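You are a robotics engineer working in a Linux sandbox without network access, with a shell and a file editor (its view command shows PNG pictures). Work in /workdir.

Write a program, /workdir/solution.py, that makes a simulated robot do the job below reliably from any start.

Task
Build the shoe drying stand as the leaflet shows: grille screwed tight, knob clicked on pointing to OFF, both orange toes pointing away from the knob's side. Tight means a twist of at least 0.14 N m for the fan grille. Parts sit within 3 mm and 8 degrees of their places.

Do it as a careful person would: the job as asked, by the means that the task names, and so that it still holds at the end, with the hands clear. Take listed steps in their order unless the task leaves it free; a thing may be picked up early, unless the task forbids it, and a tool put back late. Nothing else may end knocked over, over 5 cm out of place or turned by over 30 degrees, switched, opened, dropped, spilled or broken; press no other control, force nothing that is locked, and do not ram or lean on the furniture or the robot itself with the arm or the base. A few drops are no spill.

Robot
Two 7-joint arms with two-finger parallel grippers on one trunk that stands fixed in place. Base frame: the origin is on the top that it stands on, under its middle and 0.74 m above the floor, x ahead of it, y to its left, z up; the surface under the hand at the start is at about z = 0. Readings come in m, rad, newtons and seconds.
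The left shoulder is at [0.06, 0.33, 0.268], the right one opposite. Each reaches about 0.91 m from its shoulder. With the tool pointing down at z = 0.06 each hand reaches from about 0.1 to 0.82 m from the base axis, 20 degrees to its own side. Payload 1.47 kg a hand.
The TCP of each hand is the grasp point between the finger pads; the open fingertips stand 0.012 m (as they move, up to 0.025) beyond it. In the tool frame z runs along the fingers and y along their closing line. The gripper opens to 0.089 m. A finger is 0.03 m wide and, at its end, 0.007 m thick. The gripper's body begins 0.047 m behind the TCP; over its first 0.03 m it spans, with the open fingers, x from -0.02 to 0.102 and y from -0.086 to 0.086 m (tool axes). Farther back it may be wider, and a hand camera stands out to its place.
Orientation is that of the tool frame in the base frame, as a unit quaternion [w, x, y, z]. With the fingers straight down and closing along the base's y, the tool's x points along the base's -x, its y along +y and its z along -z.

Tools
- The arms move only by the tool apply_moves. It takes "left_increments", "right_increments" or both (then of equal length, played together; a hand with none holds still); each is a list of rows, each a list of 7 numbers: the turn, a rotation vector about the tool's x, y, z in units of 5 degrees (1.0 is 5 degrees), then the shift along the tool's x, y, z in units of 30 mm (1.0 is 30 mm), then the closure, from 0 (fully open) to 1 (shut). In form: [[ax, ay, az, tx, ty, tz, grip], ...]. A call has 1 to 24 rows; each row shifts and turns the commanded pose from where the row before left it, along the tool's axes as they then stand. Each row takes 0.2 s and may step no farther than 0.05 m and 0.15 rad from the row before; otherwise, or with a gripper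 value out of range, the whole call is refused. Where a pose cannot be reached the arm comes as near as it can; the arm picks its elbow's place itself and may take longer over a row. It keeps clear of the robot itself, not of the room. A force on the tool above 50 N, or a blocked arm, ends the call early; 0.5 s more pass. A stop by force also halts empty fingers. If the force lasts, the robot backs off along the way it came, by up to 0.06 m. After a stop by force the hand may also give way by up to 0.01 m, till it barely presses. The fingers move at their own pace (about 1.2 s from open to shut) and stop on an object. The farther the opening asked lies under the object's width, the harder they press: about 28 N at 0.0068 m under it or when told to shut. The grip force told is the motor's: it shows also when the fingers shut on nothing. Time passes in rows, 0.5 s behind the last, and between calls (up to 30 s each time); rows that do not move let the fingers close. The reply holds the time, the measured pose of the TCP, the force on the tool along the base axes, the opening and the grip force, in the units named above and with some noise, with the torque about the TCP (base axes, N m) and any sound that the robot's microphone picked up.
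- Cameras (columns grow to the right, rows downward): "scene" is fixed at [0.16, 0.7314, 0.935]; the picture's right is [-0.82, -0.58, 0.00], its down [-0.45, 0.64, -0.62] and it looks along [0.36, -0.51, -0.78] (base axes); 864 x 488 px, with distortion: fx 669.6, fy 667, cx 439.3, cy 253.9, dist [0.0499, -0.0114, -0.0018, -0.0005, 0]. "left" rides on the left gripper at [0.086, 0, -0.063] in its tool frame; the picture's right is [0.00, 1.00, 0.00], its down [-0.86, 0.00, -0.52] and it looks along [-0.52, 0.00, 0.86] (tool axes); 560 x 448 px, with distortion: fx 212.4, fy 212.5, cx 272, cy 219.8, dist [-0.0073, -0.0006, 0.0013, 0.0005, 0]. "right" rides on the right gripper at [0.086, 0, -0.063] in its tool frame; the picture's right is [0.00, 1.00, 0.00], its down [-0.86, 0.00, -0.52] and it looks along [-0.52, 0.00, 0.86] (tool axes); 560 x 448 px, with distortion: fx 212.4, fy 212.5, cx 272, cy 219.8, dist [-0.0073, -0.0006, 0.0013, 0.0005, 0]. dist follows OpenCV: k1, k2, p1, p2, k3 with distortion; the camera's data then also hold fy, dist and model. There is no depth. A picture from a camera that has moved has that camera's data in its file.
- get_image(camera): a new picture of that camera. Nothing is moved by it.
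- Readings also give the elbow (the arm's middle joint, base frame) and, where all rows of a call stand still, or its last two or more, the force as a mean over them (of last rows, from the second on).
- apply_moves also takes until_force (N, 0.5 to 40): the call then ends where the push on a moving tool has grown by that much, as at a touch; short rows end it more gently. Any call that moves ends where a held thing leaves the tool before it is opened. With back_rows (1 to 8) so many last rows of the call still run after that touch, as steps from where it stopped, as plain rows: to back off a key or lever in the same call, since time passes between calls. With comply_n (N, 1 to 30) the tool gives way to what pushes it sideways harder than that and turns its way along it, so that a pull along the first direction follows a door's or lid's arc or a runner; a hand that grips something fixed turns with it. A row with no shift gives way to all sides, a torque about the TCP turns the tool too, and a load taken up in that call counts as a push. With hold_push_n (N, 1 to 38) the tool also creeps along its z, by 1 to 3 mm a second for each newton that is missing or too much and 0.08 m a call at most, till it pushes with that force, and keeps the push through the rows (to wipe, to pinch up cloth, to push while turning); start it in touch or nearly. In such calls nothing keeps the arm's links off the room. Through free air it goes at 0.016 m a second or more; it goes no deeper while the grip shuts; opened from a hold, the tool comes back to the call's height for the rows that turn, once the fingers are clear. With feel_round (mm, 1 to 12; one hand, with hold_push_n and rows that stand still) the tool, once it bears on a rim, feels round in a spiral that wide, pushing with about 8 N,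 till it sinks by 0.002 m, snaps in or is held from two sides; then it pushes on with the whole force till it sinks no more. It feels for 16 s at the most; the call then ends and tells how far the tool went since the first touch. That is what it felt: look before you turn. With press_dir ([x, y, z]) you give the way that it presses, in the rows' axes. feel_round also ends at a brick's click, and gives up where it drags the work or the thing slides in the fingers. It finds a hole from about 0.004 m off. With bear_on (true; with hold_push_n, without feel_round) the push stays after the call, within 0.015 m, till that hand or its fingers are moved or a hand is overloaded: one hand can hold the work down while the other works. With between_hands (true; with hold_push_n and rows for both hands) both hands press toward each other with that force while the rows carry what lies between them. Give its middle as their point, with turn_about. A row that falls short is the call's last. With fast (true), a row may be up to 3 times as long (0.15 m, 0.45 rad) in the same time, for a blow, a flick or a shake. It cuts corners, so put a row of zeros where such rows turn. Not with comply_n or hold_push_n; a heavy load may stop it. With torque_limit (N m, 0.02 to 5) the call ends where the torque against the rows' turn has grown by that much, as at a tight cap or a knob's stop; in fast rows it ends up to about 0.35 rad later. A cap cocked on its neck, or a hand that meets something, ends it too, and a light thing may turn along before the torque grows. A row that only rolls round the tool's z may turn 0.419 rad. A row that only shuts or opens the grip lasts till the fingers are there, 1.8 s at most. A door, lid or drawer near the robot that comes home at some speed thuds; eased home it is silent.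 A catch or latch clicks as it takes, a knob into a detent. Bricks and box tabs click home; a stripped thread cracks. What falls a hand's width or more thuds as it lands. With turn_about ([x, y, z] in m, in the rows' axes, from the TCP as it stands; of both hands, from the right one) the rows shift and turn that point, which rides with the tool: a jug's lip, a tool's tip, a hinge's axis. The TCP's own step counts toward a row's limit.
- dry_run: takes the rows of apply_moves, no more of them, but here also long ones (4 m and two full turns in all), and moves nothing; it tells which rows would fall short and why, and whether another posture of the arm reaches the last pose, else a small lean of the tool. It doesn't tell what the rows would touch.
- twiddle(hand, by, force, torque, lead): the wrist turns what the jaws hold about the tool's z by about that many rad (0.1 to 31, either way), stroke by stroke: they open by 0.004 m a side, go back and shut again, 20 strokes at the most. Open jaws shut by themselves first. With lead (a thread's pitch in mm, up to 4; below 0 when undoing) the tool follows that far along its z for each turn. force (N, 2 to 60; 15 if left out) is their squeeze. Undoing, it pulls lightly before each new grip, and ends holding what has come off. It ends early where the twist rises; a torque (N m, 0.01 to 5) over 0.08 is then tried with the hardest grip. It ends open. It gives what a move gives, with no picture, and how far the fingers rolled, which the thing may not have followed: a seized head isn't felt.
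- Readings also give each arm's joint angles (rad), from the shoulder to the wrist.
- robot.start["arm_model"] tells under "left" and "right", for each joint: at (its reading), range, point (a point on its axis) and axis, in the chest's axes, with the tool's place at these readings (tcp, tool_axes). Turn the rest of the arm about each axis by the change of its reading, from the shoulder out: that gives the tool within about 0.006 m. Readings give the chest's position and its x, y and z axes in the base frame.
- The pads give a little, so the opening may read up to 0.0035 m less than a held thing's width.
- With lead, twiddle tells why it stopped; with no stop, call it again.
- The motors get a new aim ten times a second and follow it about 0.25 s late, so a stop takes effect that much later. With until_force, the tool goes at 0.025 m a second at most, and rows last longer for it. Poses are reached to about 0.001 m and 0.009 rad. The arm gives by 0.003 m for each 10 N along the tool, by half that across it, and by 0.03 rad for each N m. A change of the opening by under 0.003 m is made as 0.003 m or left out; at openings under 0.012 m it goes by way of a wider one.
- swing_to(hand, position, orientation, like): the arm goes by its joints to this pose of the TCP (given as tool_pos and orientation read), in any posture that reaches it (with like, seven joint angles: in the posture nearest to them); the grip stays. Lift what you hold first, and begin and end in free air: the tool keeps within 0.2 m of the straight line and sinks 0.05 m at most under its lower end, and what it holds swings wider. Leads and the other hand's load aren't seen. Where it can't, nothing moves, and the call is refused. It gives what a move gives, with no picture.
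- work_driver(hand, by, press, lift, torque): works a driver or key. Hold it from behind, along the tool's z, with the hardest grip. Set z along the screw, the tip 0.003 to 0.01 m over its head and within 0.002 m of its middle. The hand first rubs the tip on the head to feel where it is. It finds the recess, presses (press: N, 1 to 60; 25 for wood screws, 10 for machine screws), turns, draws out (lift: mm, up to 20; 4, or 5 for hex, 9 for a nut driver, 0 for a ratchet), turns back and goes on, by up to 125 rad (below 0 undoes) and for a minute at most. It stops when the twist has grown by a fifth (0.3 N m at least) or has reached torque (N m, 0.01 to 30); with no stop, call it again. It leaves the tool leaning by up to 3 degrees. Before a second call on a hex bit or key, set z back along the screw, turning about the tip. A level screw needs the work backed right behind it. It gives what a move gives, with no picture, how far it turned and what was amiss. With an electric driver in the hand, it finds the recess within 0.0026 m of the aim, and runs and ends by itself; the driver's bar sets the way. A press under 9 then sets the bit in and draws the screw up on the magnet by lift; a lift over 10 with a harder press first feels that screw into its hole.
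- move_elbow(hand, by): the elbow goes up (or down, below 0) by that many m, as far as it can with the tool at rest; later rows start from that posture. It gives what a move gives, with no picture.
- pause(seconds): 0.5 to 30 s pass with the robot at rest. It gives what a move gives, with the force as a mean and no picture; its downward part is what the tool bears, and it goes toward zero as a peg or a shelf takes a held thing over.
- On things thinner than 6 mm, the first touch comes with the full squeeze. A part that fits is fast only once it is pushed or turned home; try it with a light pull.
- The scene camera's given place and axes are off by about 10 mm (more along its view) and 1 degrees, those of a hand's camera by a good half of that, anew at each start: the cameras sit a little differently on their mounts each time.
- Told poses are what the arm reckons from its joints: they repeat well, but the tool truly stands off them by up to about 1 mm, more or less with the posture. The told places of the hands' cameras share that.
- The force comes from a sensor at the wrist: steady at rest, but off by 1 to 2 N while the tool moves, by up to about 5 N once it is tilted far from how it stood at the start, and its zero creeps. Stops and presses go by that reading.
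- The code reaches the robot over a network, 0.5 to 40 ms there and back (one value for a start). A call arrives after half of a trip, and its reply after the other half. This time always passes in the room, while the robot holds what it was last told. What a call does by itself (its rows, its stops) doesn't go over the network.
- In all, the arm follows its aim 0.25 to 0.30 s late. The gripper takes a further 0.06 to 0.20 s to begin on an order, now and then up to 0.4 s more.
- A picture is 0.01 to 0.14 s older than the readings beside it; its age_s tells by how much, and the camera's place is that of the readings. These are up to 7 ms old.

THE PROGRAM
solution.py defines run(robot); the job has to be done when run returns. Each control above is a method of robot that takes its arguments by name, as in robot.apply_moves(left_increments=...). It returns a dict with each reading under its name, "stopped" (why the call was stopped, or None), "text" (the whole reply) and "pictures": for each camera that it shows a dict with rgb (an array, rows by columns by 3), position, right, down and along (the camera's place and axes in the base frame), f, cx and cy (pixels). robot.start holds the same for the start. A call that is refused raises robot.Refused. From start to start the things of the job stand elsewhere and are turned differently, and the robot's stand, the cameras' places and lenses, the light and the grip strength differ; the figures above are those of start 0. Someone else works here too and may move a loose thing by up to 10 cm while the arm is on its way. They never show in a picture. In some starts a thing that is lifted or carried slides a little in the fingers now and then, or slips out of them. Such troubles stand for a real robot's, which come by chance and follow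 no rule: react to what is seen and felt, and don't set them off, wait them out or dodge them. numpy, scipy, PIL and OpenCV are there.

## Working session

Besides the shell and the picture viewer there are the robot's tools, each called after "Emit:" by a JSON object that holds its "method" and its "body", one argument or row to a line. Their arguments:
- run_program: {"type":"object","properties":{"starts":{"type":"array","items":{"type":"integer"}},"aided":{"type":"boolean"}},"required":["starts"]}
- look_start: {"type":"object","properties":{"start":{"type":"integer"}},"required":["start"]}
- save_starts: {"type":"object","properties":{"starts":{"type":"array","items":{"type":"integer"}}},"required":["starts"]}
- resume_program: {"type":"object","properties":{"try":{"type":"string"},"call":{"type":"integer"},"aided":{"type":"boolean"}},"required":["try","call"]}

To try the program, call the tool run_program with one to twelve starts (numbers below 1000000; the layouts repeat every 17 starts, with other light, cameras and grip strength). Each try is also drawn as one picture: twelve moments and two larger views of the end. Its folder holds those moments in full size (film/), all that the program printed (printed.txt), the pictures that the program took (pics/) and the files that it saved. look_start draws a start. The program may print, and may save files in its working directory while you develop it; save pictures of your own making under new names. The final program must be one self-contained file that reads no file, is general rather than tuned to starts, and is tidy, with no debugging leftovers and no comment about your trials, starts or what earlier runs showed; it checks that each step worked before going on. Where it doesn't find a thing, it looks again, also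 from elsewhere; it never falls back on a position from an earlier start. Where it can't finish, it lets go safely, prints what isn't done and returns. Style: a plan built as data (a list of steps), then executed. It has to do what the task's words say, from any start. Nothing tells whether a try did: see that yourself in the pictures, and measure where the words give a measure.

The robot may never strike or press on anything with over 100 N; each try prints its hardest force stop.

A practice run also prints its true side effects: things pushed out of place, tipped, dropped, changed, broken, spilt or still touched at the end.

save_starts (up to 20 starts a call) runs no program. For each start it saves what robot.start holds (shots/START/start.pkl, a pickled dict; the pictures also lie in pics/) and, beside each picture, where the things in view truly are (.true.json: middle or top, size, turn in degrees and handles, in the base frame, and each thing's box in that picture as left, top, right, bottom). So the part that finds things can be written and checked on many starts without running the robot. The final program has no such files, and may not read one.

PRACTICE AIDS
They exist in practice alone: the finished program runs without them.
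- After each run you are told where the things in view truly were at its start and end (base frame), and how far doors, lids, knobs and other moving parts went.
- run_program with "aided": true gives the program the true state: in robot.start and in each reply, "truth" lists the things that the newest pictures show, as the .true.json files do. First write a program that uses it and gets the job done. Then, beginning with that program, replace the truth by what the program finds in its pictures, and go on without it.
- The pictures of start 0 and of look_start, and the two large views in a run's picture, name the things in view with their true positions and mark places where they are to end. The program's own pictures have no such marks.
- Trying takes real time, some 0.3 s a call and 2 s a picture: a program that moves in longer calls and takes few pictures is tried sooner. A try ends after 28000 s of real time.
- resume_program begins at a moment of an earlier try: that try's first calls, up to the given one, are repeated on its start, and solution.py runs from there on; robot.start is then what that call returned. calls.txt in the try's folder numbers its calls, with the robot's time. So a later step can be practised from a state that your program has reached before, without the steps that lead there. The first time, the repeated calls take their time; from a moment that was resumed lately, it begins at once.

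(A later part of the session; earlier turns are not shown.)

View /workdir/pics/h.jpg

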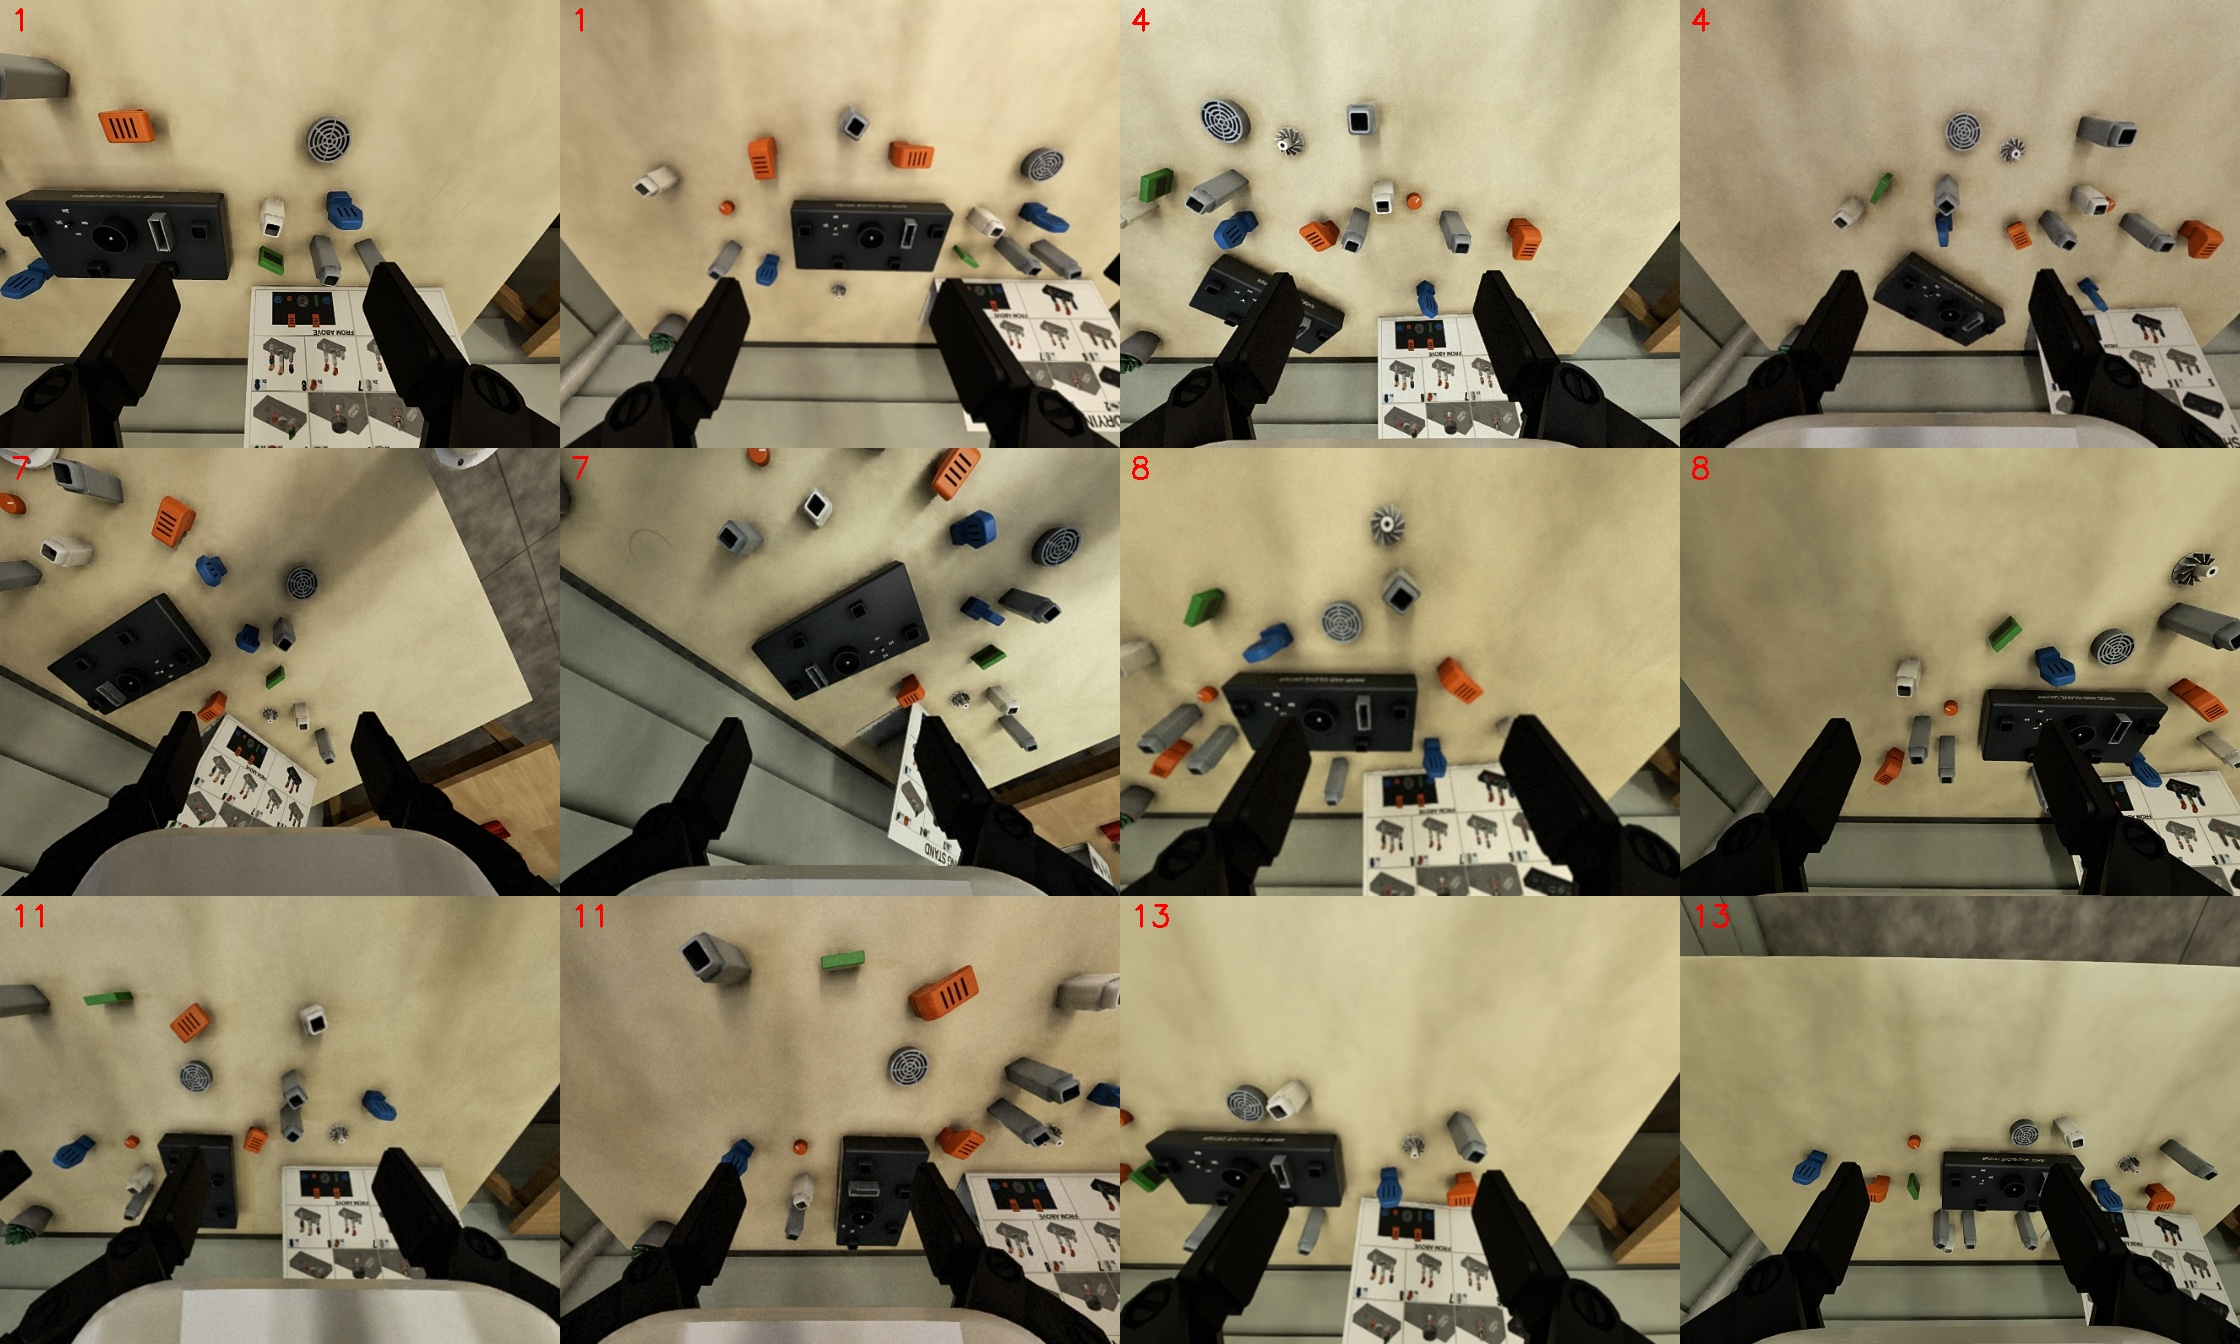

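Emit:
{"method": "look_start", "body": {
  "start": 13
}}

```text
clock: 0.0
left_tool_pos: [0.4544, 0.2285, 0.2727]
left_orientation: [0.001, 0.0, 1.0, 0.0]
left_ft_force: [0.0, 0.0, 0.0]
left_torque: [0.0, 0.0, 0.0]
left_opening: 0.0888
left_grip_force: 0.0
left_joint angles: [1.346, -0.435, -0.937, 2.145, -0.361, 1.283, -2.58]
left_elbow: [0.08, 0.4319, 0.547]
right_tool_pos: [0.3519, -0.1717, 0.3303]
right_orientation: [0.0, 0.0, 1.0, 0.0]
right_ft_force: [0.0, 0.0, 0.0]
right_torque: [0.0, 0.0, 0.0]
right_opening: 0.0888
right_grip_force: 0.2
right_joint angles: [1.07, -0.564, -0.428, 2.21, -0.225, 1.456, -2.412]
right_elbow: [0.023, -0.442, 0.541]
chest position: [-0.0, 0.0002, 0.2679]
chest axes: [[1.0, 0.0, 0.0], [0.0, 1.0, 0.0], [0.0, 0.0, 1.0]]
pictures: runs/002_start13/pics/000_scene.png, runs/002_start13/pics/000_right.png, runs/002_start13/pics/000_left.png
```

```bash
mkdir -p /workdir/dev; cd /workdir; cat > dev/ex_base.py <<'E'
import numpy as np, os, sys, time, pickle
from scipy.spatial.transform import Rotation as Rot
def q2R(q): return Rot.from_quat([q[1],q[2],q[3],q[0]]).as_matrix()
def R2q(R):
    q=Rot.from_matrix(R).as_quat(); return [float(q[3]),float(q[0]),float(q[1]),float(q[2])]
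DOWN=np.array([[-1,0,0],[0,1,0],[0,0,-1.]])
def Rz(a): return Rot.from_euler('z',a,degrees=True).as_matrix()
def Ry(a): return Rot.from_euler('y',a,degrees=True).as_matrix()
def Rx(a): return Rot.from_euler('x',a,degrees=True).as_matrix()
class H:
    def __init__(s,robot):
        s.r=robot; s.last=dict(robot.start); s.grip={'left':0.,'right':0.}
    def pose(s,h): return np.array(s.last[h+'_tool_pos']),q2R(s.last[h+'_orientation'])
    def upd(s,r):
        s.last.update({k:v for k,v in r.items() if k!='pictures'}); return r
    def rows(s,h,p,R,step=0.045,astep=0.14,n=1):
        p0,R0=s.pose(h); rv=Rot.from_matrix(R0.T@R).as_rotvec()
        n=max(n,int(np.ceil(np.linalg.norm(p-p0)/step)),int(np.ceil(np.linalg.norm(rv)/astep)))
        rows=[];Rc=R0
        for i in range(n):
            rows.append([*(np.degrees(rv/n)/5),*(Rc.T@(p-p0)/n/0.03),s.grip[h]]); Rc=Rc@Rot.from_rotvec(rv/n).as_matrix()
        return [[float(x) for x in r] for r in rows]
    def move(s,h,p,R=None,step=0.045,**kw):
        p=np.array(p,float)
        if R is None: R=s.pose(h)[1]
        rows=s.rows(h,p,R,step)
        for i in range(0,len(rows),24):
            r=s.upd(s.r.apply_moves(**{h+'_increments':rows[i:i+24]},**kw))
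            if r['stopped']: print('stopped',r['stopped']);break
        pp,RR=s.pose(h)
        s.err=(np.round((pp-p)*1000,1),np.round(np.degrees(Rot.from_matrix(RR@R.T).as_rotvec()),2))
        return r
    def setgrip(s,h,g,**kw):
        s.grip[h]=g
        return s.upd(s.r.apply_moves(**{h+'_increments':[[0,0,0,0,0,0,g]]},**kw))
    def pic(s,c): return s.r.get_image(camera=c)
E
cat dev/ex_base.py > solution.py; cat >> solution.py <<'E'
def run(robot):
    print(os.getcwd(),sys.version,os.listdir('.'))
    h=H(robot)
    T=robot.start['truth']; print(T)
    p,R=h.pose('left'); c=robot.start['pictures']['left']
    camp=R.T@(c['position']-p); camR=R.T@np.array([c['right'],c['down'],c['along']]).T
    print(camp,camR)
    t=time.time()
    r=h.move('right',[0.3,-0.4,0.35],DOWN); print(time.time()-t,r.keys(),r['text'],h.err)
    t=time.time()
    r=h.pic('left'); print(time.time()-t,r.keys(),r['text'])
    shots=[]
    for (x,y,z,yaw,pitch) in [(0.48,0.04,0.2,0,0),(0.48,0.04,0.13,0,0),(0.48,-0.04,0.11,0,0),(0.48,0.13,0.11,0,0),(0.5,0.04,0.13,60,0),(0.5,0.04,0.13,-60,0),(0.5,-0.03,0.11,-60,0),(0.5,-0.03,0.11,30,0),(0.42,0.04,0.11,0,-30),(0.56,0.04,0.13,0,0)]:
        r=h.move('left',[x,y,z],Rz(yaw)@Ry(pitch)@DOWN); print(r['clock'],h.err,r['left_joint angles'])
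        r=h.pic('left')
    print(robot.dry_run(left_increments=[[0,0,0,-10,0,0,0],[0,0,0,-3,0,0,0]]))
E
```

```text
(no output)
```

Emit:
{"method": "run_program", "body": {
  "starts": [0],
  "aided": true
}}

```text
start 0: the program ran to its end; ended at 22 s after 23 calls; force stops 0; side effects: none; picture: runs/003_start0/film.png
truly, at the start (base frame, m): drying stand base middle [0.504, 0.044, 0.039], turned -97.0 degrees; long air duct middle [0.301, 0.311, 0.048], turned 38.0 degrees; long air duct middle [0.218, -0.067, 0.048], turned 143.0 degrees; long air duct middle [0.503, 0.373, 0.048], turned -61.0 degrees; long air duct middle [0.246, -0.208, 0.048], turned 141.0 degrees; short air duct middle [0.447, 0.265, 0.036], turned 178.0 degrees; shoe nozzle middle [0.363, 0.02, 0.029], turned 158.0 degrees; glove paddle middle [0.584, 0.39, 0.04], turned -71.0 degrees; short air duct middle [0.448, -0.169, 0.036], turned -86.0 degrees; shoe nozzle middle [0.466, -0.321, 0.029], turned 21.0 degrees; glove paddle middle [0.334, -0.183, 0.04], turned -9.0 degrees; fan wheel middle [0.412, 0.41, 0.017], turned 48.0 degrees; odor filter middle [0.347, -0.09, 0.023], turned 68.0 degrees; fan grille middle [0.166, 0.112, 0.011], turned 49.0 degrees; timer knob middle [0.312, 0.119, 0.009], turned 160.0 degrees
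truly, at the end (base frame, m): drying stand base middle [0.504, 0.044, 0.039], turned -97.0 degrees; long air duct middle [0.301, 0.311, 0.048], turned 38.0 degrees; long air duct middle [0.218, -0.067, 0.048], turned 143.0 degrees; long air duct middle [0.503, 0.373, 0.048], turned -61.0 degrees; long air duct middle [0.246, -0.208, 0.048], turned 141.0 degrees; short air duct middle [0.447, 0.265, 0.036], turned 178.0 degrees; shoe nozzle middle [0.363, 0.02, 0.029], turned 158.0 degrees; glove paddle middle [0.584, 0.39, 0.04], turned -71.0 degrees; short air duct middle [0.448, -0.169, 0.036], turned -86.0 degrees; shoe nozzle middle [0.466, -0.321, 0.029], turned 21.0 degrees; glove paddle middle [0.334, -0.183, 0.04], turned -9.0 degrees; fan wheel middle [0.412, 0.41, 0.017], turned 48.0 degrees; odor filter middle [0.347, -0.09, 0.023], turned 68.0 degrees; timer knob middle [0.312, 0.119, 0.009], turned 160.0 degrees; leaflet middle [0.745, 0.439, 0.133], turned -88.0 degrees
o clear posture reaches the last pose from here)', 'left hand would fall short': 'row 1, 2 (row 1: the arm is stretched; short by 0.146 m and 0.0 rad; no clear posture reaches the last pose from here)', 'truth': [{'name': 'drying stand base', 'centre': [0.504, 0.044, 0.039], 'size': [0.32, 0.16, 0.078], 'yaw': -97.0, 'tilt': 0, 'foot_top_z': [0.0, 0.078]}, {'name': 'long air duct', 'centre': [0.301, 0.311, 0.048], 'size': [0.034, 0.034, 0.096], 'yaw': 38.0, 'tilt': 0, 'foot_top_z': [0.0, 0.096]}, {'name': 'long air duct', 'centre': [0.218, -0.067, 0.048], 'size': [0.034, 0.034, 0.096], 'yaw': 143.0, 'tilt': 0, 'foot_top_z': [0.0, 0.096]}, {'name': 'long air duct', 'centre': [0.503, 0.373, 0.048], 'size': [0.034, 0.034, 0.096], 'yaw': -61.0, 'tilt': 0, 'foot_top_z': [0.0, 0.096]}, {'name':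 'long air duct', 'centre': [0.246, -0.208, 0.048], 'size': [0.034, 0.034, 0.096], 'yaw': 141.0, 'tilt': 0, 'foot_top_z': [0.0, 0.096]}, {'name': 'short air duct', 'centre': [0.447, 0.265, 0.036], 'size': [0.034, 0.034, 0.071], 'yaw': 178.0, 'tilt': 0, 'foot_top_z': [0.0, 0.071]}, {'name': 'shoe nozzle', 'centre': [0.363, 0.02, 0.029], 'size': [0.034, 0.063, 0.058], 'yaw': 158.0, 'tilt': 0, 'foot_top_z': [0.0, 0.058]}, {'name': 'glove paddle', 'centre': [0.584, 0.39, 0.04], 'size': [0.051, 0.034, 0.08], 'yaw': -71.0, 'tilt': 0, 'foot_top_z': [0.0, 0.08]}, {'name': 'short air duct', 'centre': [0.448, -0.169, 0.036], 'size': [0.034, 0.034, 0.071], 'yaw': -86.0, 'tilt': 0, 'foot_top_z': [0.0, 0.071]}, {'name': 'shoe nozzle', 'centre': [0.466, -0.321, 0.029], 'size': [0.034, 0.063, 0.058], 'yaw': 21.0, 'tilt': 0, 'foot_top_z': [0.0, 0.058]}, {'name': 'glove paddle', 'centre': [0.334, -0.183, 0.04], 'size': [0.051, 0.034, 0.08], 'yaw': -9.0, 'tilt': 0, 'foot_top_z': [0.0, 0.08]}, {'name': 'fan wheel', 'centre': [0.412, 0.41, 0.017], 'size': [0.042, 0.042, 0.034], 'yaw': 48.0, 'tilt': 0, 'foot_top_z': [0.0, 0.034]}, {'name': 'odor filter', 'centre': [0.347, -0.09, 0.023], 'size': [0.012, 0.05, 0.046], 'yaw': 68.0, 'tilt': 0, 'foot_top_z': [0.0, 0.046]}, {'name': 'fan grille', 'centre': [0.166, 0.112, 0.011], 'size': [0.06, 0.06, 0.022], 'yaw': 49.0, 'tilt': 0, 'foot_top_z': [0.0, 0.022]}, {'name': 'timer knob', 'centre': [0.312, 0.119, 0.009], 'size': [0.028, 0.028, 0.018], 'yaw': 160.0, 'tilt': 0, 'foot_top_z': [0.0, 0.018]}, {'name': 'leaflet', 'centre': [0.745, 0.439, 0.133], 'size': [0.42, 0.193, 0.265], 'yaw': -88.0, 'tilt': 0, 'foot_top_z': [0.0, 0.265]}], 'pictures': {}}
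```

```bash
cd /workdir; ls runs/003_start0 runs/003_start0/*/; cut -c1-1800 runs/003_start0/printed.txt | grep -v "^\[{"; cat runs/003_start0/calls.txt | cut -c1-200 | head -8; cat runs/003_start0/pics/*4_left.json
cat > dev/mont.py <<'E'
import sys,cv2,numpy as np
# usage: mont.py out cols scale files...
out,cols,sc=sys.argv[1],int(sys.argv[2]),float(sys.argv[3]);fs=sys.argv[4:]
ims=[]
for f in fs:
    im=cv2.imread(f);im=cv2.resize(im,None,fx=sc,fy=sc,interpolation=cv2.INTER_CUBIC if sc>1 else cv2.INTER_AREA)
    cv2.putText(im,f.split('/')[-1][:-4],(5,18),0,0.6,(0,0,255),2);ims.append(im)
h=max(i.shape[0] for i in ims);w=max(i.shape[1] for i in ims)
ims=[cv2.copyMakeBorder(i,0,h-i.shape[0],0,w-i.shape[1],0) for i in ims]
while len(ims)%cols: ims.append(ims[0]*0)
cv2.imwrite(out,np.vstack([np.hstack(ims[i:i+cols]) for i in range(0,len(ims),cols)]))
E
```

```text
runs/003_start0:
calls.txt
film
film.png
pics
printed.txt
solution.py

runs/003_start0/film/:
00_0s.png
01_0s.png
02_6s.png
03_6s.png
04_6s.png
05_13s.png
06_13s.png
07_18s.png
08_18s.png
09_18s.png
10_22s.png
11_22s.png

runs/003_start0/pics/:
000_left.json
000_left.png
000_right.json
000_right.png
000_scene.json
000_scene.png
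002_left.json
002_left.png
004_left.json
004_left.png
006_left.json
006_left.png
009_left.json
009_left.png
011_left.json
011_left.png
013_left.json
013_left.png
016_left.json
016_left.png
018_left.json
018_left.png
021_left.json
021_left.png
023_left.json
023_left.png
025_left.json
025_left.png
/workdir/runs/003_start0 3.13.15 (main, Aug  5 2026, 12:25:43) [GCC 15.3.0] ['.link', 'solution.py', 'printed.txt', 'pics']
[ 0.08592638 -0.0001543  -0.06292792] [[ 8.98791204e-04 -8.55269138e-01 -5.18312641e-01]
 [ 1.00000500e+00  6.53515239e-04  8.76651370e-04]
 [-3.96206211e-04 -5.18315623e-01  8.55264011e-01]]
1.25624680519104 dict_keys(['stopped', 'text', 'clock', 'left_tool_pos', 'left_orientation', 'left_ft_force', 'left_torque', 'left_opening', 'left_grip_force', 'left_joint angles', 'left_elbow', 'right_tool_pos', 'right_orientation', 'right_ft_force', 'right_torque', 'right_opening', 'right_grip_force', 'right_joint angles', 'right_elbow', "right joints allow a turn about the tool's z of", 'chest position', 'chest axes', 'truth', 'pictures']) clock: 2.0
left_tool_pos: [0.3683, 0.1334, 0.3644]
left_orientation: [-0.001, -0.001, 1.0, -0.001]
left_ft_force: [0.0, -0.1, 0.1]
left_torque: [0.01, 0.01, 0.0]
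left_opening: 0.0889
left_grip_force: 0.0
left_joint angles: [1.061, -0.41, -0.384, 2.016, -0.147, 1.508, -2.424]
left_elbow: [0.042, 0.4021, 0.556]
right_tool_pos: [0.2999, -0.4005, 0.3502]
right_orientation: [0.003, 0.0, 1.0, 0.002]
right_ft_force: [0.4, -0.4, 0.3]
right_torque: [0.05, 0.05, 0.01]
right_opening: 0.0889
right_grip_force: 0.1
right_joint angles: [0.963, -1.134, -0.592, 2.276, -0.559, 1.869, -2.639]
right_elbow: [-0.057, -0.5499, 0.4313]
right joints allow a turn about the tool's z of: [6.283, -1.396]
chest position: [-0.0, 0.0, 0.268]
chest axes: [[1.0, -0.0001, 0.0], [0.0001, 1.0, 0.0], [0.0, 0.0, 1.0]] (array([-0.1, -0.5,  0.2]), array([ 0.23, -0.34,  0.  ]))
0.6445589065551758 dict_keys(['stopped', 'text', 'taken', 'truth', 'pictures']) taken
3.5 (array([ 0.7, -0.1,  0.3]), array([0.  , 0.23, 0.34])) [1.031, 0.182, -0.456, 1.922, 0.093, 1.061, -2.601]
4.5 (array([-0.4,  0.6, -0.4]), array([-0.34, -0.23, -0.34])) [0.998, 0.267, -0.417, 2.032, 0.143, 0.866, -2.646]
5.6 (array([-0.4, -0.8, -0.7]), array([ 0.23,  0.11, -0.23])) [1.063, 0.461, -0.384, 1.817, 0.211, 0.908, -2.562]
7.0 (array([-1.1,  0.4,  0.4]), array([ 0.  , -0.11,  0.  ])) [0.899, 0.162, -0.461, 2.231, 0.103, 0.766, -2.772]
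9.2 (array([ 0.9, -0.1, -0.6]), array([0.26, 0.02, 0.51])) [1.101, 0.353, -0.564, 1.944, 0.232, 0.911, -1.665]
12.9 (array([0.5, 0.4, 1.7]), array([-0.31, -0.08, -0.26])) [-0.501, 0.782, 1.316, 1.899, -0.836, 1.155, -3.061]
14.7 (array([ 0.5, -0.1, -1.4]), array([ 0.21,  0.14, -0.1 ])) [-0.216, 0.867, 1.178, 1.723, -0.869, 1.178, -2.978]
18.4 (array([-0.8, -0.1, -1.2]), array([-0.11, -0.03,  0.02])) [-0.086, 0.682, 0.941, 1.758, -0.632, 1.035, -1.531]
20.2 (array([0.4, 0.2, 0.4]), array([ 0.22, -0.13,  0.06])) [-0.297, 0.054, 1.028, 2.484, -1.084, 0.442, -1.461]
21.7 (array([ 0.3,  0.5, -0.6]), array([-0.34,  0.34,  0.11])) [-0.251, 0.705, 0.983, 1.684, -0.637, 1.112, -2.222]
{'stopped': None, 'text': 'left hand would fall short: row 1, 2 (row 1: the arm is stretched; short by 0.146 m and 0.0 rad; no clear posture reaches the last pose from here)', 'left hand would fall short': 'row 1, 2 (row 1: the arm is stretched; short by 0.146 m and 0.0 rad; no clear posture reaches the last pose from here)', 'truth': [{'name': 'drying stand base', 'centre': [0.504, 0.044, 0.039], 'size': [0.32, 0.16, 0.078], 'yaw': -97.0, 'tilt': 0, 'foot_top_z': [0.0, 0.078]}, {'name': 'long air duct', 'centre': [0.301, 0.311, 0.048], 'size': [0.034, 0.034, 0.096], 'yaw': 38.0, 'tilt': 0, 'foot_top_z': [0.0, 0.096]}, {'name': 'long air duct', 'centre': [0.218, -0.067, 0.048], 'size': [0.034, 0.034, 0.096], 'yaw': 143.0, 'tilt': 0, 'foot_top_z': [0.0, 0.096]}, {'name': 'long air duct', 'centre': [0.503, 0.373, 0.048], 'size': [0.034, 0.034, 0.096], 'yaw': -61.0, 'tilt': 0, 'foot_top_z': [0.0, 0.096]}, {'name': 'long air duct', 'centre': [0.246, -0.208, 0.048], 'size': [0.034, 0.034, 0.096], 'yaw': 141.0, 'tilt': 0, 'foot_top_z': [0.0, 0.096]}, {'name': 'short air duct', 'centre': [0.447, 0.265, 0.036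], 'size': [0.034, 0.034, 0.071], 'yaw': 178.0, 'tilt': 0, 'foot_top_z': [0.0, 0.071]}, {'name': 'shoe nozzle', 'centre': [0.363, 0.02, 0.029], 'size': [0.034, 0.063, 0.058], 'yaw': 158.0, 'tilt': 0, 'foot_top_z': [0.0, 0.058]}, {'name': 'glove paddle', 'centre': [0.584, 0.39, 0.04], 'size': [0.051, 0.034, 0.08], 'yaw': -71.0, 'tilt': 0, 'foot_top_z': [0.0, 0.08]}, {'name': 'short air duct', 'centre': [0.448, -0.169, 0.036], 'size': [0.034, 0.034, 0.071], 'yaw': -86.0, 'tilt': 0, 'foot_top_z': [0.0, 0.071]}, {'name': 'shoe nozzle', 'centre': [0.466, -0.321, 0.029], 'size': [0.034, 0.063, 0.058], 'yaw': 21.0, 'tilt': 0, 'foot_top_z': [0.0, 0.058]}, {'name': 'glove paddle', '
1 2.0 s apply_moves
2 2.0 s get_image
3 3.5 s apply_moves
4 3.5 s get_image
5 4.5 s apply_moves
6 4.5 s get_image
7 5.6 s apply_moves
8 5.6 s get_image
{"position": [0.3948, 0.0388, 0.2638], "right": [-0.0052, 1.0, 0.0008], "down": [0.8568, 0.0041, 0.5157], "along": [0.5157, 0.0034, -0.8568], "f": 212.4, "cx": 272.0, "cy": 219.8, "fy": 212.5, "dist": [-0.0073, -0.0006, 0.0013, 0.0005, 0], "model": "radial", "age_s": 0.025}
```

```bash
cd /workdir; P=runs/003_start0/pics; python3 dev/mont.py pics/m.jpg 3 1.2 $P/006_left.png $P/009_left.png $P/011_left.png $P/013_left.png $P/018_left.png $P/021_left.png $P/023_left.png $P/025_left.png $P/016_left.png
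```

```text
(no output)
```

View /workdir/pics/m.jpg

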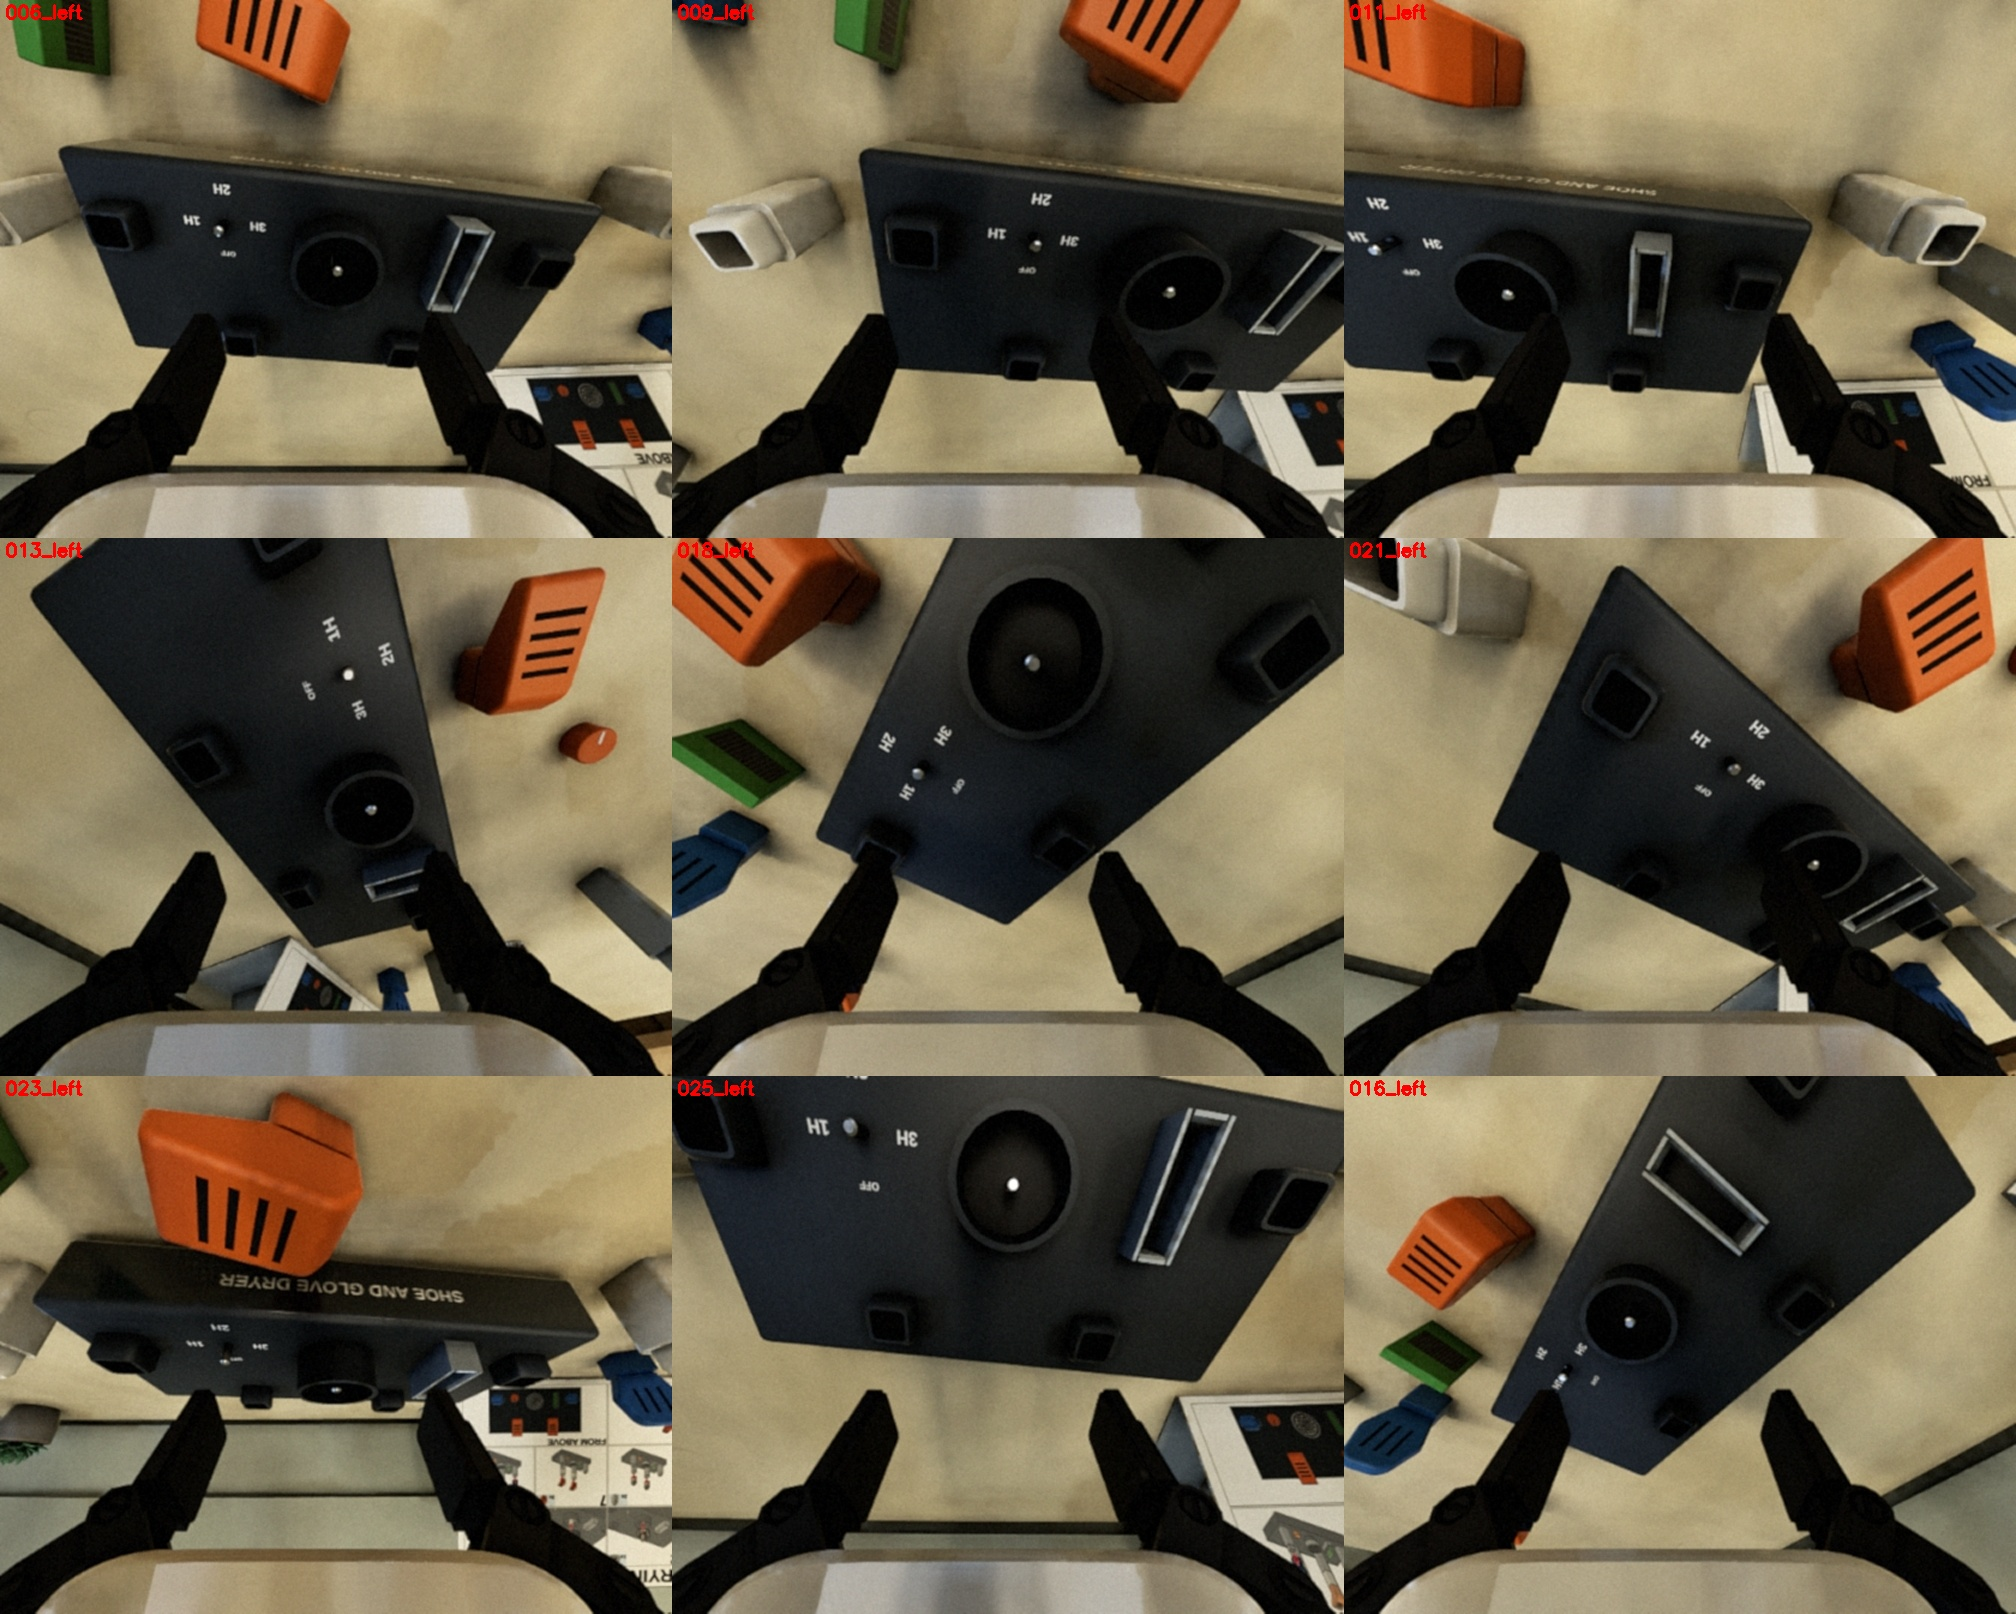

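```bash
cd /workdir; cat dev/ex_base.py > solution.py; cat >> solution.py <<'E'
def run(robot):
    h=H(robot)
    h.move('right',[0.3,-0.4,0.35],DOWN)
    h.move('left',[0.45,0.15,0.25],DOWN)
    def show(tag,r): print(tag,r['clock'],r['left_tool_pos'],r['left_orientation'],r['left_ft_force'],r['left_opening'],r['left_grip_force'])
    show('start',h.last)
    for i in range(3): show('zero',h.upd(robot.apply_moves(left_increments=[[0,0,0,0,0,0,0]])))
    show('pause',h.upd(robot.pause(seconds=1)))
    for i in range(8): show('x-0.3',h.upd(robot.apply_moves(left_increments=[[0,0,0,0.01,0,0,0]])))
    for i in range(8): show('x+0.3',h.upd(robot.apply_moves(left_increments=[[0,0,0,-0.01,0,0,0]])))
    for i in range(6): show('rx.3',h.upd(robot.apply_moves(left_increments=[[0.06,0,0,0,0,0,0]])))
    for i in range(2):
        show('far',h.upd(robot.apply_moves(left_increments=[[0,0,0,0,1,0,0]]*3)))
        show('pause',h.upd(robot.pause(seconds=0.5)))
        show('back',h.upd(robot.apply_moves(left_increments=[[0,0,0,0,-1,0,0]]*3)))
        show('pause',h.upd(robot.pause(seconds=0.5)))
    h.move('left',[0.42,0.0,0.3],Rz(-20)@Ry(-90)@DOWN@np.eye(3)) if False else None
    # gripper seen from the other hand
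    h.move('left',[0.40,0.08,0.30],DOWN); print(h.err)
    Rr=Rz(90)@Ry(-60)@DOWN
    for p in ([0.40,-0.08,0.33],):
        r=robot.swing_to(hand='right',position=p,orientation=R2q(Rr)); h.upd(r); print(r['text'])
    for yaw in (0,90):
        h.move('left',[0.40,0.08,0.30],Rz(yaw)@DOWN); print(h.err)
        for g in (0,0.3,0.6,0.85,1):
            show('g%.2f'%g,h.setgrip('left',g)); h.pic('right')
            if yaw==0: h.pic('left')
E
```

```text
(no output)
```

Emit:
{"method": "run_program", "body": {
  "starts": [0]
}}

```text
start 0: the program ran to its end; ended at 55 s after 65 calls; force stops 0; side effects: none; picture: runs/004_start0/film.png
truly, at the start (base frame, m): drying stand base middle [0.504, 0.044, 0.039], turned -97.0 degrees; long air duct middle [0.301, 0.311, 0.048], turned 38.0 degrees; long air duct middle [0.218, -0.067, 0.048], turned 143.0 degrees; long air duct middle [0.503, 0.373, 0.048], turned -61.0 degrees; long air duct middle [0.246, -0.208, 0.048], turned 141.0 degrees; short air duct middle [0.447, 0.265, 0.036], turned 178.0 degrees; shoe nozzle middle [0.363, 0.02, 0.029], turned 158.0 degrees; glove paddle middle [0.584, 0.39, 0.04], turned -71.0 degrees; short air duct middle [0.448, -0.169, 0.036], turned -86.0 degrees; shoe nozzle middle [0.466, -0.321, 0.029], turned 21.0 degrees; glove paddle middle [0.334, -0.183, 0.04], turned -9.0 degrees; fan wheel middle [0.412, 0.41, 0.017], turned 48.0 degrees; odor filter middle [0.347, -0.09, 0.023], turned 68.0 degrees; fan grille middle [0.166, 0.112, 0.011], turned 49.0 degrees; timer knob middle [0.312, 0.119, 0.009], turned 160.0 degrees
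truly, at the end (base frame, m): drying stand base middle [0.504, 0.044, 0.039], turned -97.0 degrees; long air duct middle [0.301, 0.311, 0.048], turned 38.0 degrees; long air duct middle [0.218, -0.067, 0.048], turned 143.0 degrees; long air duct middle [0.503, 0.373, 0.048], turned -61.0 degrees; long air duct middle [0.246, -0.208, 0.048], turned 141.0 degrees; short air duct middle [0.447, 0.265, 0.036], turned 178.0 degrees; shoe nozzle middle [0.363, 0.02, 0.029], turned 158.0 degrees; glove paddle middle [0.584, 0.39, 0.04], turned -71.0 degrees; short air duct middle [0.448, -0.169, 0.036], turned -86.0 degrees; shoe nozzle middle [0.466, -0.321, 0.029], turned 21.0 degrees; glove paddle middle [0.334, -0.183, 0.04], turned -9.0 degrees; fan wheel middle [0.412, 0.41, 0.017], turned 48.0 degrees; odor filter middle [0.347, -0.09, 0.023], turned 68.0 degrees; fan grille middle [0.166, 0.112, 0.011], turned 49.0 degrees; timer knob middle [0.312, 0.119, 0.009], turned 160.0 degrees
467] [0.0, 0.0, 1.0, -0.017] [-0.1, -0.2, -0.1] 0.0889 0.1
pause 25.6 [0.4501, 0.2397, 0.247] [0.0, 0.0, 1.0, -0.016] [-0.1, -0.3, -0.1] 0.0889 0.1
back 26.7 [0.4498, 0.1503, 0.2505] [0.0, -0.001, 1.0, -0.015] [-0.4, 0.5, -0.1] 0.0889 0.1
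pause 27.8 [0.4499, 0.1499, 0.2497] [0.0, 0.0, 1.0, -0.016] [-0.2, -0.1, -0.4] 0.0889 0.0
far 28.9 [0.4495, 0.2403, 0.2469] [0.0, 0.001, 1.0, -0.017] [0.0, 0.2, 0.0] 0.0889 0.1
pause 29.9 [0.45, 0.2404, 0.247] [0.0, 0.0, 1.0, -0.016] [0.0, 0.2, -0.1] 0.0889 0.0
back 31.1 [0.4502, 0.1494, 0.25] [0.0, 0.0, 1.0, -0.015] [0.2, 0.1, 0.2] 0.0889 0.0
pause 32.1 [0.4498, 0.1503, 0.2495] [0.0, 0.0, 1.0, -0.016] [-0.1, 0.1, -0.1] 0.0889 0.1
(array([ 0.1, -0.2,  0.4]), array([ 0.  , -0.34,  0.23]))
clock: 38.3
left_tool_pos: [0.4001, 0.0798, 0.3004]
left_orientation: [0.003, -0.002, 1.0, -0.001]
left_ft_force: [0.2, 0.0, -0.1]
left_torque: [0.0, 0.02, 0.0]
left_opening: 0.0889
left_grip_force: 0.0
left_joint angles: [1.08, -0.215, -0.403, 2.042, -0.089, 1.295, -2.429]
left_elbow: [0.071, 0.3527, 0.565]
right_tool_pos: [0.3997, -0.0797, 0.3301]
right_orientation: [-0.352, 0.614, -0.612, -0.354]
right_ft_force: [0.4, 3.5, -0.4]
right_torque: [-0.22, 0.05, 0.06]
right_opening: 0.0889
right_grip_force: 0.1
right_joint angles: [0.176, -0.41, 0.003, 2.44, 1.15, 1.204, 1.237]
right_elbow: [-0.0079, -0.342, 0.5579]
chest position: [-0.0, 0.0, 0.268]
chest axes: [[1.0, 0.0, 0.0], [0.0, 1.0, 0.0], [0.0, 0.0, 1.0]]
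(array([ 0.1, -0.3,  0.5]), array([ 0.  ,  0.46, -0.34]))
g0.00 39.8 [0.4003, 0.0798, 0.3004] [-0.004, 0.003, 1.0, 0.0] [-0.1, 0.1, -0.1] 0.0889 0.0
g0.30 41.1 [0.4002, 0.0798, 0.3003] [-0.004, 0.003, 1.0, 0.0] [0.0, 0.0, -0.2] 0.0619 0.1
g0.60 42.3 [0.4002, 0.0798, 0.3003] [-0.004, 0.003, 1.0, 0.0] [-0.2, 0.2, -0.3] 0.0361 0.1
g0.85 43.5 [0.4002, 0.0798, 0.3002] [-0.004, 0.003, 1.0, 0.0] [-0.1, 0.2, -0.2] 0.0129 0.1
g1.00 44.7 [0.4002, 0.0798, 0.3002] [-0.004, 0.003, 1.0, 0.0] [-0.2, -0.1, -0.2] 0.0 23.0
(array([ 0.3,  0.3, -0.1]), array([ 0.08, -0.24,  0.4 ]))
g0.00 49.6 [0.4003, 0.0804, 0.2999] [-0.002, 0.709, -0.705, 0.001] [-0.2, -0.1, -0.2] 0.0889 0.1
g0.30 50.8 [0.4003, 0.0805, 0.2999] [-0.002, 0.709, -0.705, 0.001] [-0.2, 0.1, -0.1] 0.0619 0.1
g0.60 52.2 [0.4004, 0.0805, 0.2999] [-0.002, 0.709, -0.705, 0.001] [-0.1, -0.1, -0.3] 0.0361 0.0
g0.85 53.3 [0.4004, 0.0805, 0.2999] [-0.002, 0.709, -0.705, 0.001] [-0.1, 0.0, -0.2] 0.0129 0.1
g1.00 54.5 [0.4004, 0.0805, 0.2998] [-0.002, 0.709, -0.705, 0.001] [-0.1, 0.0, 0.0] 0.0 22.1
```

```bash
cd /workdir; head -29 runs/004_start0/printed.txt | cut -c1-80; P=runs/004_start0/pics; ls $P/*.png | xargs -n1 basename | tr '\n' ' '; R=($P/*_right.png); L=($P/*_left.png); python3 dev/mont.py pics/m.jpg 3 1.0 ${R[1]} ${R[3]} ${R[6]} ${R[8]} ${L[3]} ${L[5]}
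```

```text
start 3.3 [0.4505, 0.1505, 0.2501] [-0.002, -0.002, 1.0, -0.001] [0.0, 0.0, 0.2]
zero 4.1 [0.4504, 0.1505, 0.25] [-0.001, -0.002, 1.0, -0.001] [0.3, -0.1, 0.2] 0
zero 4.8 [0.4504, 0.1505, 0.2501] [-0.001, -0.002, 1.0, -0.001] [0.2, 0.1, 0.0] 
zero 5.5 [0.4504, 0.1505, 0.25] [-0.001, -0.002, 1.0, -0.001] [0.3, -0.1, 0.0] 0
pause 7.1 [0.4504, 0.1505, 0.25] [-0.001, -0.002, 1.0, -0.001] [0.2, -0.1, 0.1] 
x-0.3 7.8 [0.4502, 0.1504, 0.25] [-0.001, -0.002, 1.0, -0.001] [0.4, 0.0, -0.3] 
x-0.3 8.6 [0.4494, 0.1499, 0.25] [-0.001, -0.002, 1.0, -0.001] [0.0, -0.1, -0.1]
x-0.3 9.3 [0.4491, 0.1507, 0.2499] [-0.001, -0.002, 1.0, -0.001] [0.0, 0.3, -0.1
x-0.3 10.0 [0.449, 0.1508, 0.2499] [-0.001, -0.002, 1.0, -0.001] [-0.1, 0.1, -0.
x-0.3 10.8 [0.4481, 0.15, 0.2499] [-0.001, -0.002, 1.0, -0.001] [0.0, -0.1, -0.2
x-0.3 11.5 [0.4481, 0.1501, 0.2499] [-0.001, -0.002, 1.0, -0.001] [0.2, 0.1, -0.
x-0.3 12.3 [0.4481, 0.1501, 0.2499] [-0.001, -0.002, 1.0, -0.001] [-0.1, 0.2, -0
x-0.3 13.0 [0.4481, 0.1501, 0.2499] [-0.001, -0.002, 1.0, -0.001] [0.0, 0.1, 0.0
x+0.3 13.8 [0.4481, 0.1501, 0.2499] [-0.001, -0.002, 1.0, -0.001] [0.2, 0.1, -0.
x+0.3 14.5 [0.4481, 0.1501, 0.2499] [-0.001, -0.002, 1.0, -0.001] [0.1, 0.0, -0.
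x+0.3 15.2 [0.4481, 0.1501, 0.2499] [-0.001, -0.002, 1.0, -0.001] [0.0, 0.0, -0.
x+0.3 16.0 [0.4491, 0.1507, 0.25] [-0.001, -0.002, 1.0, -0.001] [0.0, 0.0, -0.1]
x+0.3 16.7 [0.4491, 0.1506, 0.25] [-0.001, -0.002, 1.0, -0.001] [0.0, 0.2, -0.1]
x+0.3 17.5 [0.4491, 0.1506, 0.25] [-0.001, -0.002, 1.0, -0.001] [0.1, 0.2, -0.3]
x+0.3 18.2 [0.4494, 0.1499, 0.2499] [-0.001, -0.002, 1.0, -0.001] [0.1, 0.1, -0.
x+0.3 19.0 [0.4494, 0.1499, 0.2499] [-0.001, -0.002, 1.0, -0.001] [0.0, 0.2, -0.
rx.3 19.7 [0.4494, 0.1499, 0.2499] [-0.001, -0.002, 1.0, -0.001] [0.0, 0.2, -0.2
rx.3 20.4 [0.4502, 0.1507, 0.2499] [0.002, -0.002, 1.0, -0.004] [-0.1, 0.1, -0.5
rx.3 21.2 [0.4501, 0.1506, 0.2499] [-0.002, -0.002, 1.0, -0.007] [-0.3, -0.2, -0
rx.3 21.9 [0.45, 0.1505, 0.2499] [0.001, -0.002, 1.0, -0.011] [-0.2, 0.1, -0.3] 
rx.3 22.7 [0.4499, 0.1505, 0.2499] [0.001, -0.002, 1.0, -0.011] [-0.2, 0.0, -0.5
rx.3 23.4 [0.4499, 0.1506, 0.2498] [0.0, -0.002, 1.0, -0.017] [-0.1, 0.1, -0.2] 
far 24.6 [0.4497, 0.2402, 0.2467] [0.0, 0.0, 1.0, -0.017] [-0.1, -0.2, -0.1] 0.0
pause 25.6 [0.4501, 0.2397, 0.247] [0.0, 0.0, 1.0, -0.016] [-0.1, -0.3, -0.1] 0.
000_left.png 000_right.png 000_scene.png 048_right.png 049_left.png 051_right.png 052_left.png 054_right.png 055_left.png 058_right.png 059_left.png 061_right.png 062_left.png 066_right.png 068_right.png 070_right.png 072_right.png 074_right.png 
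```

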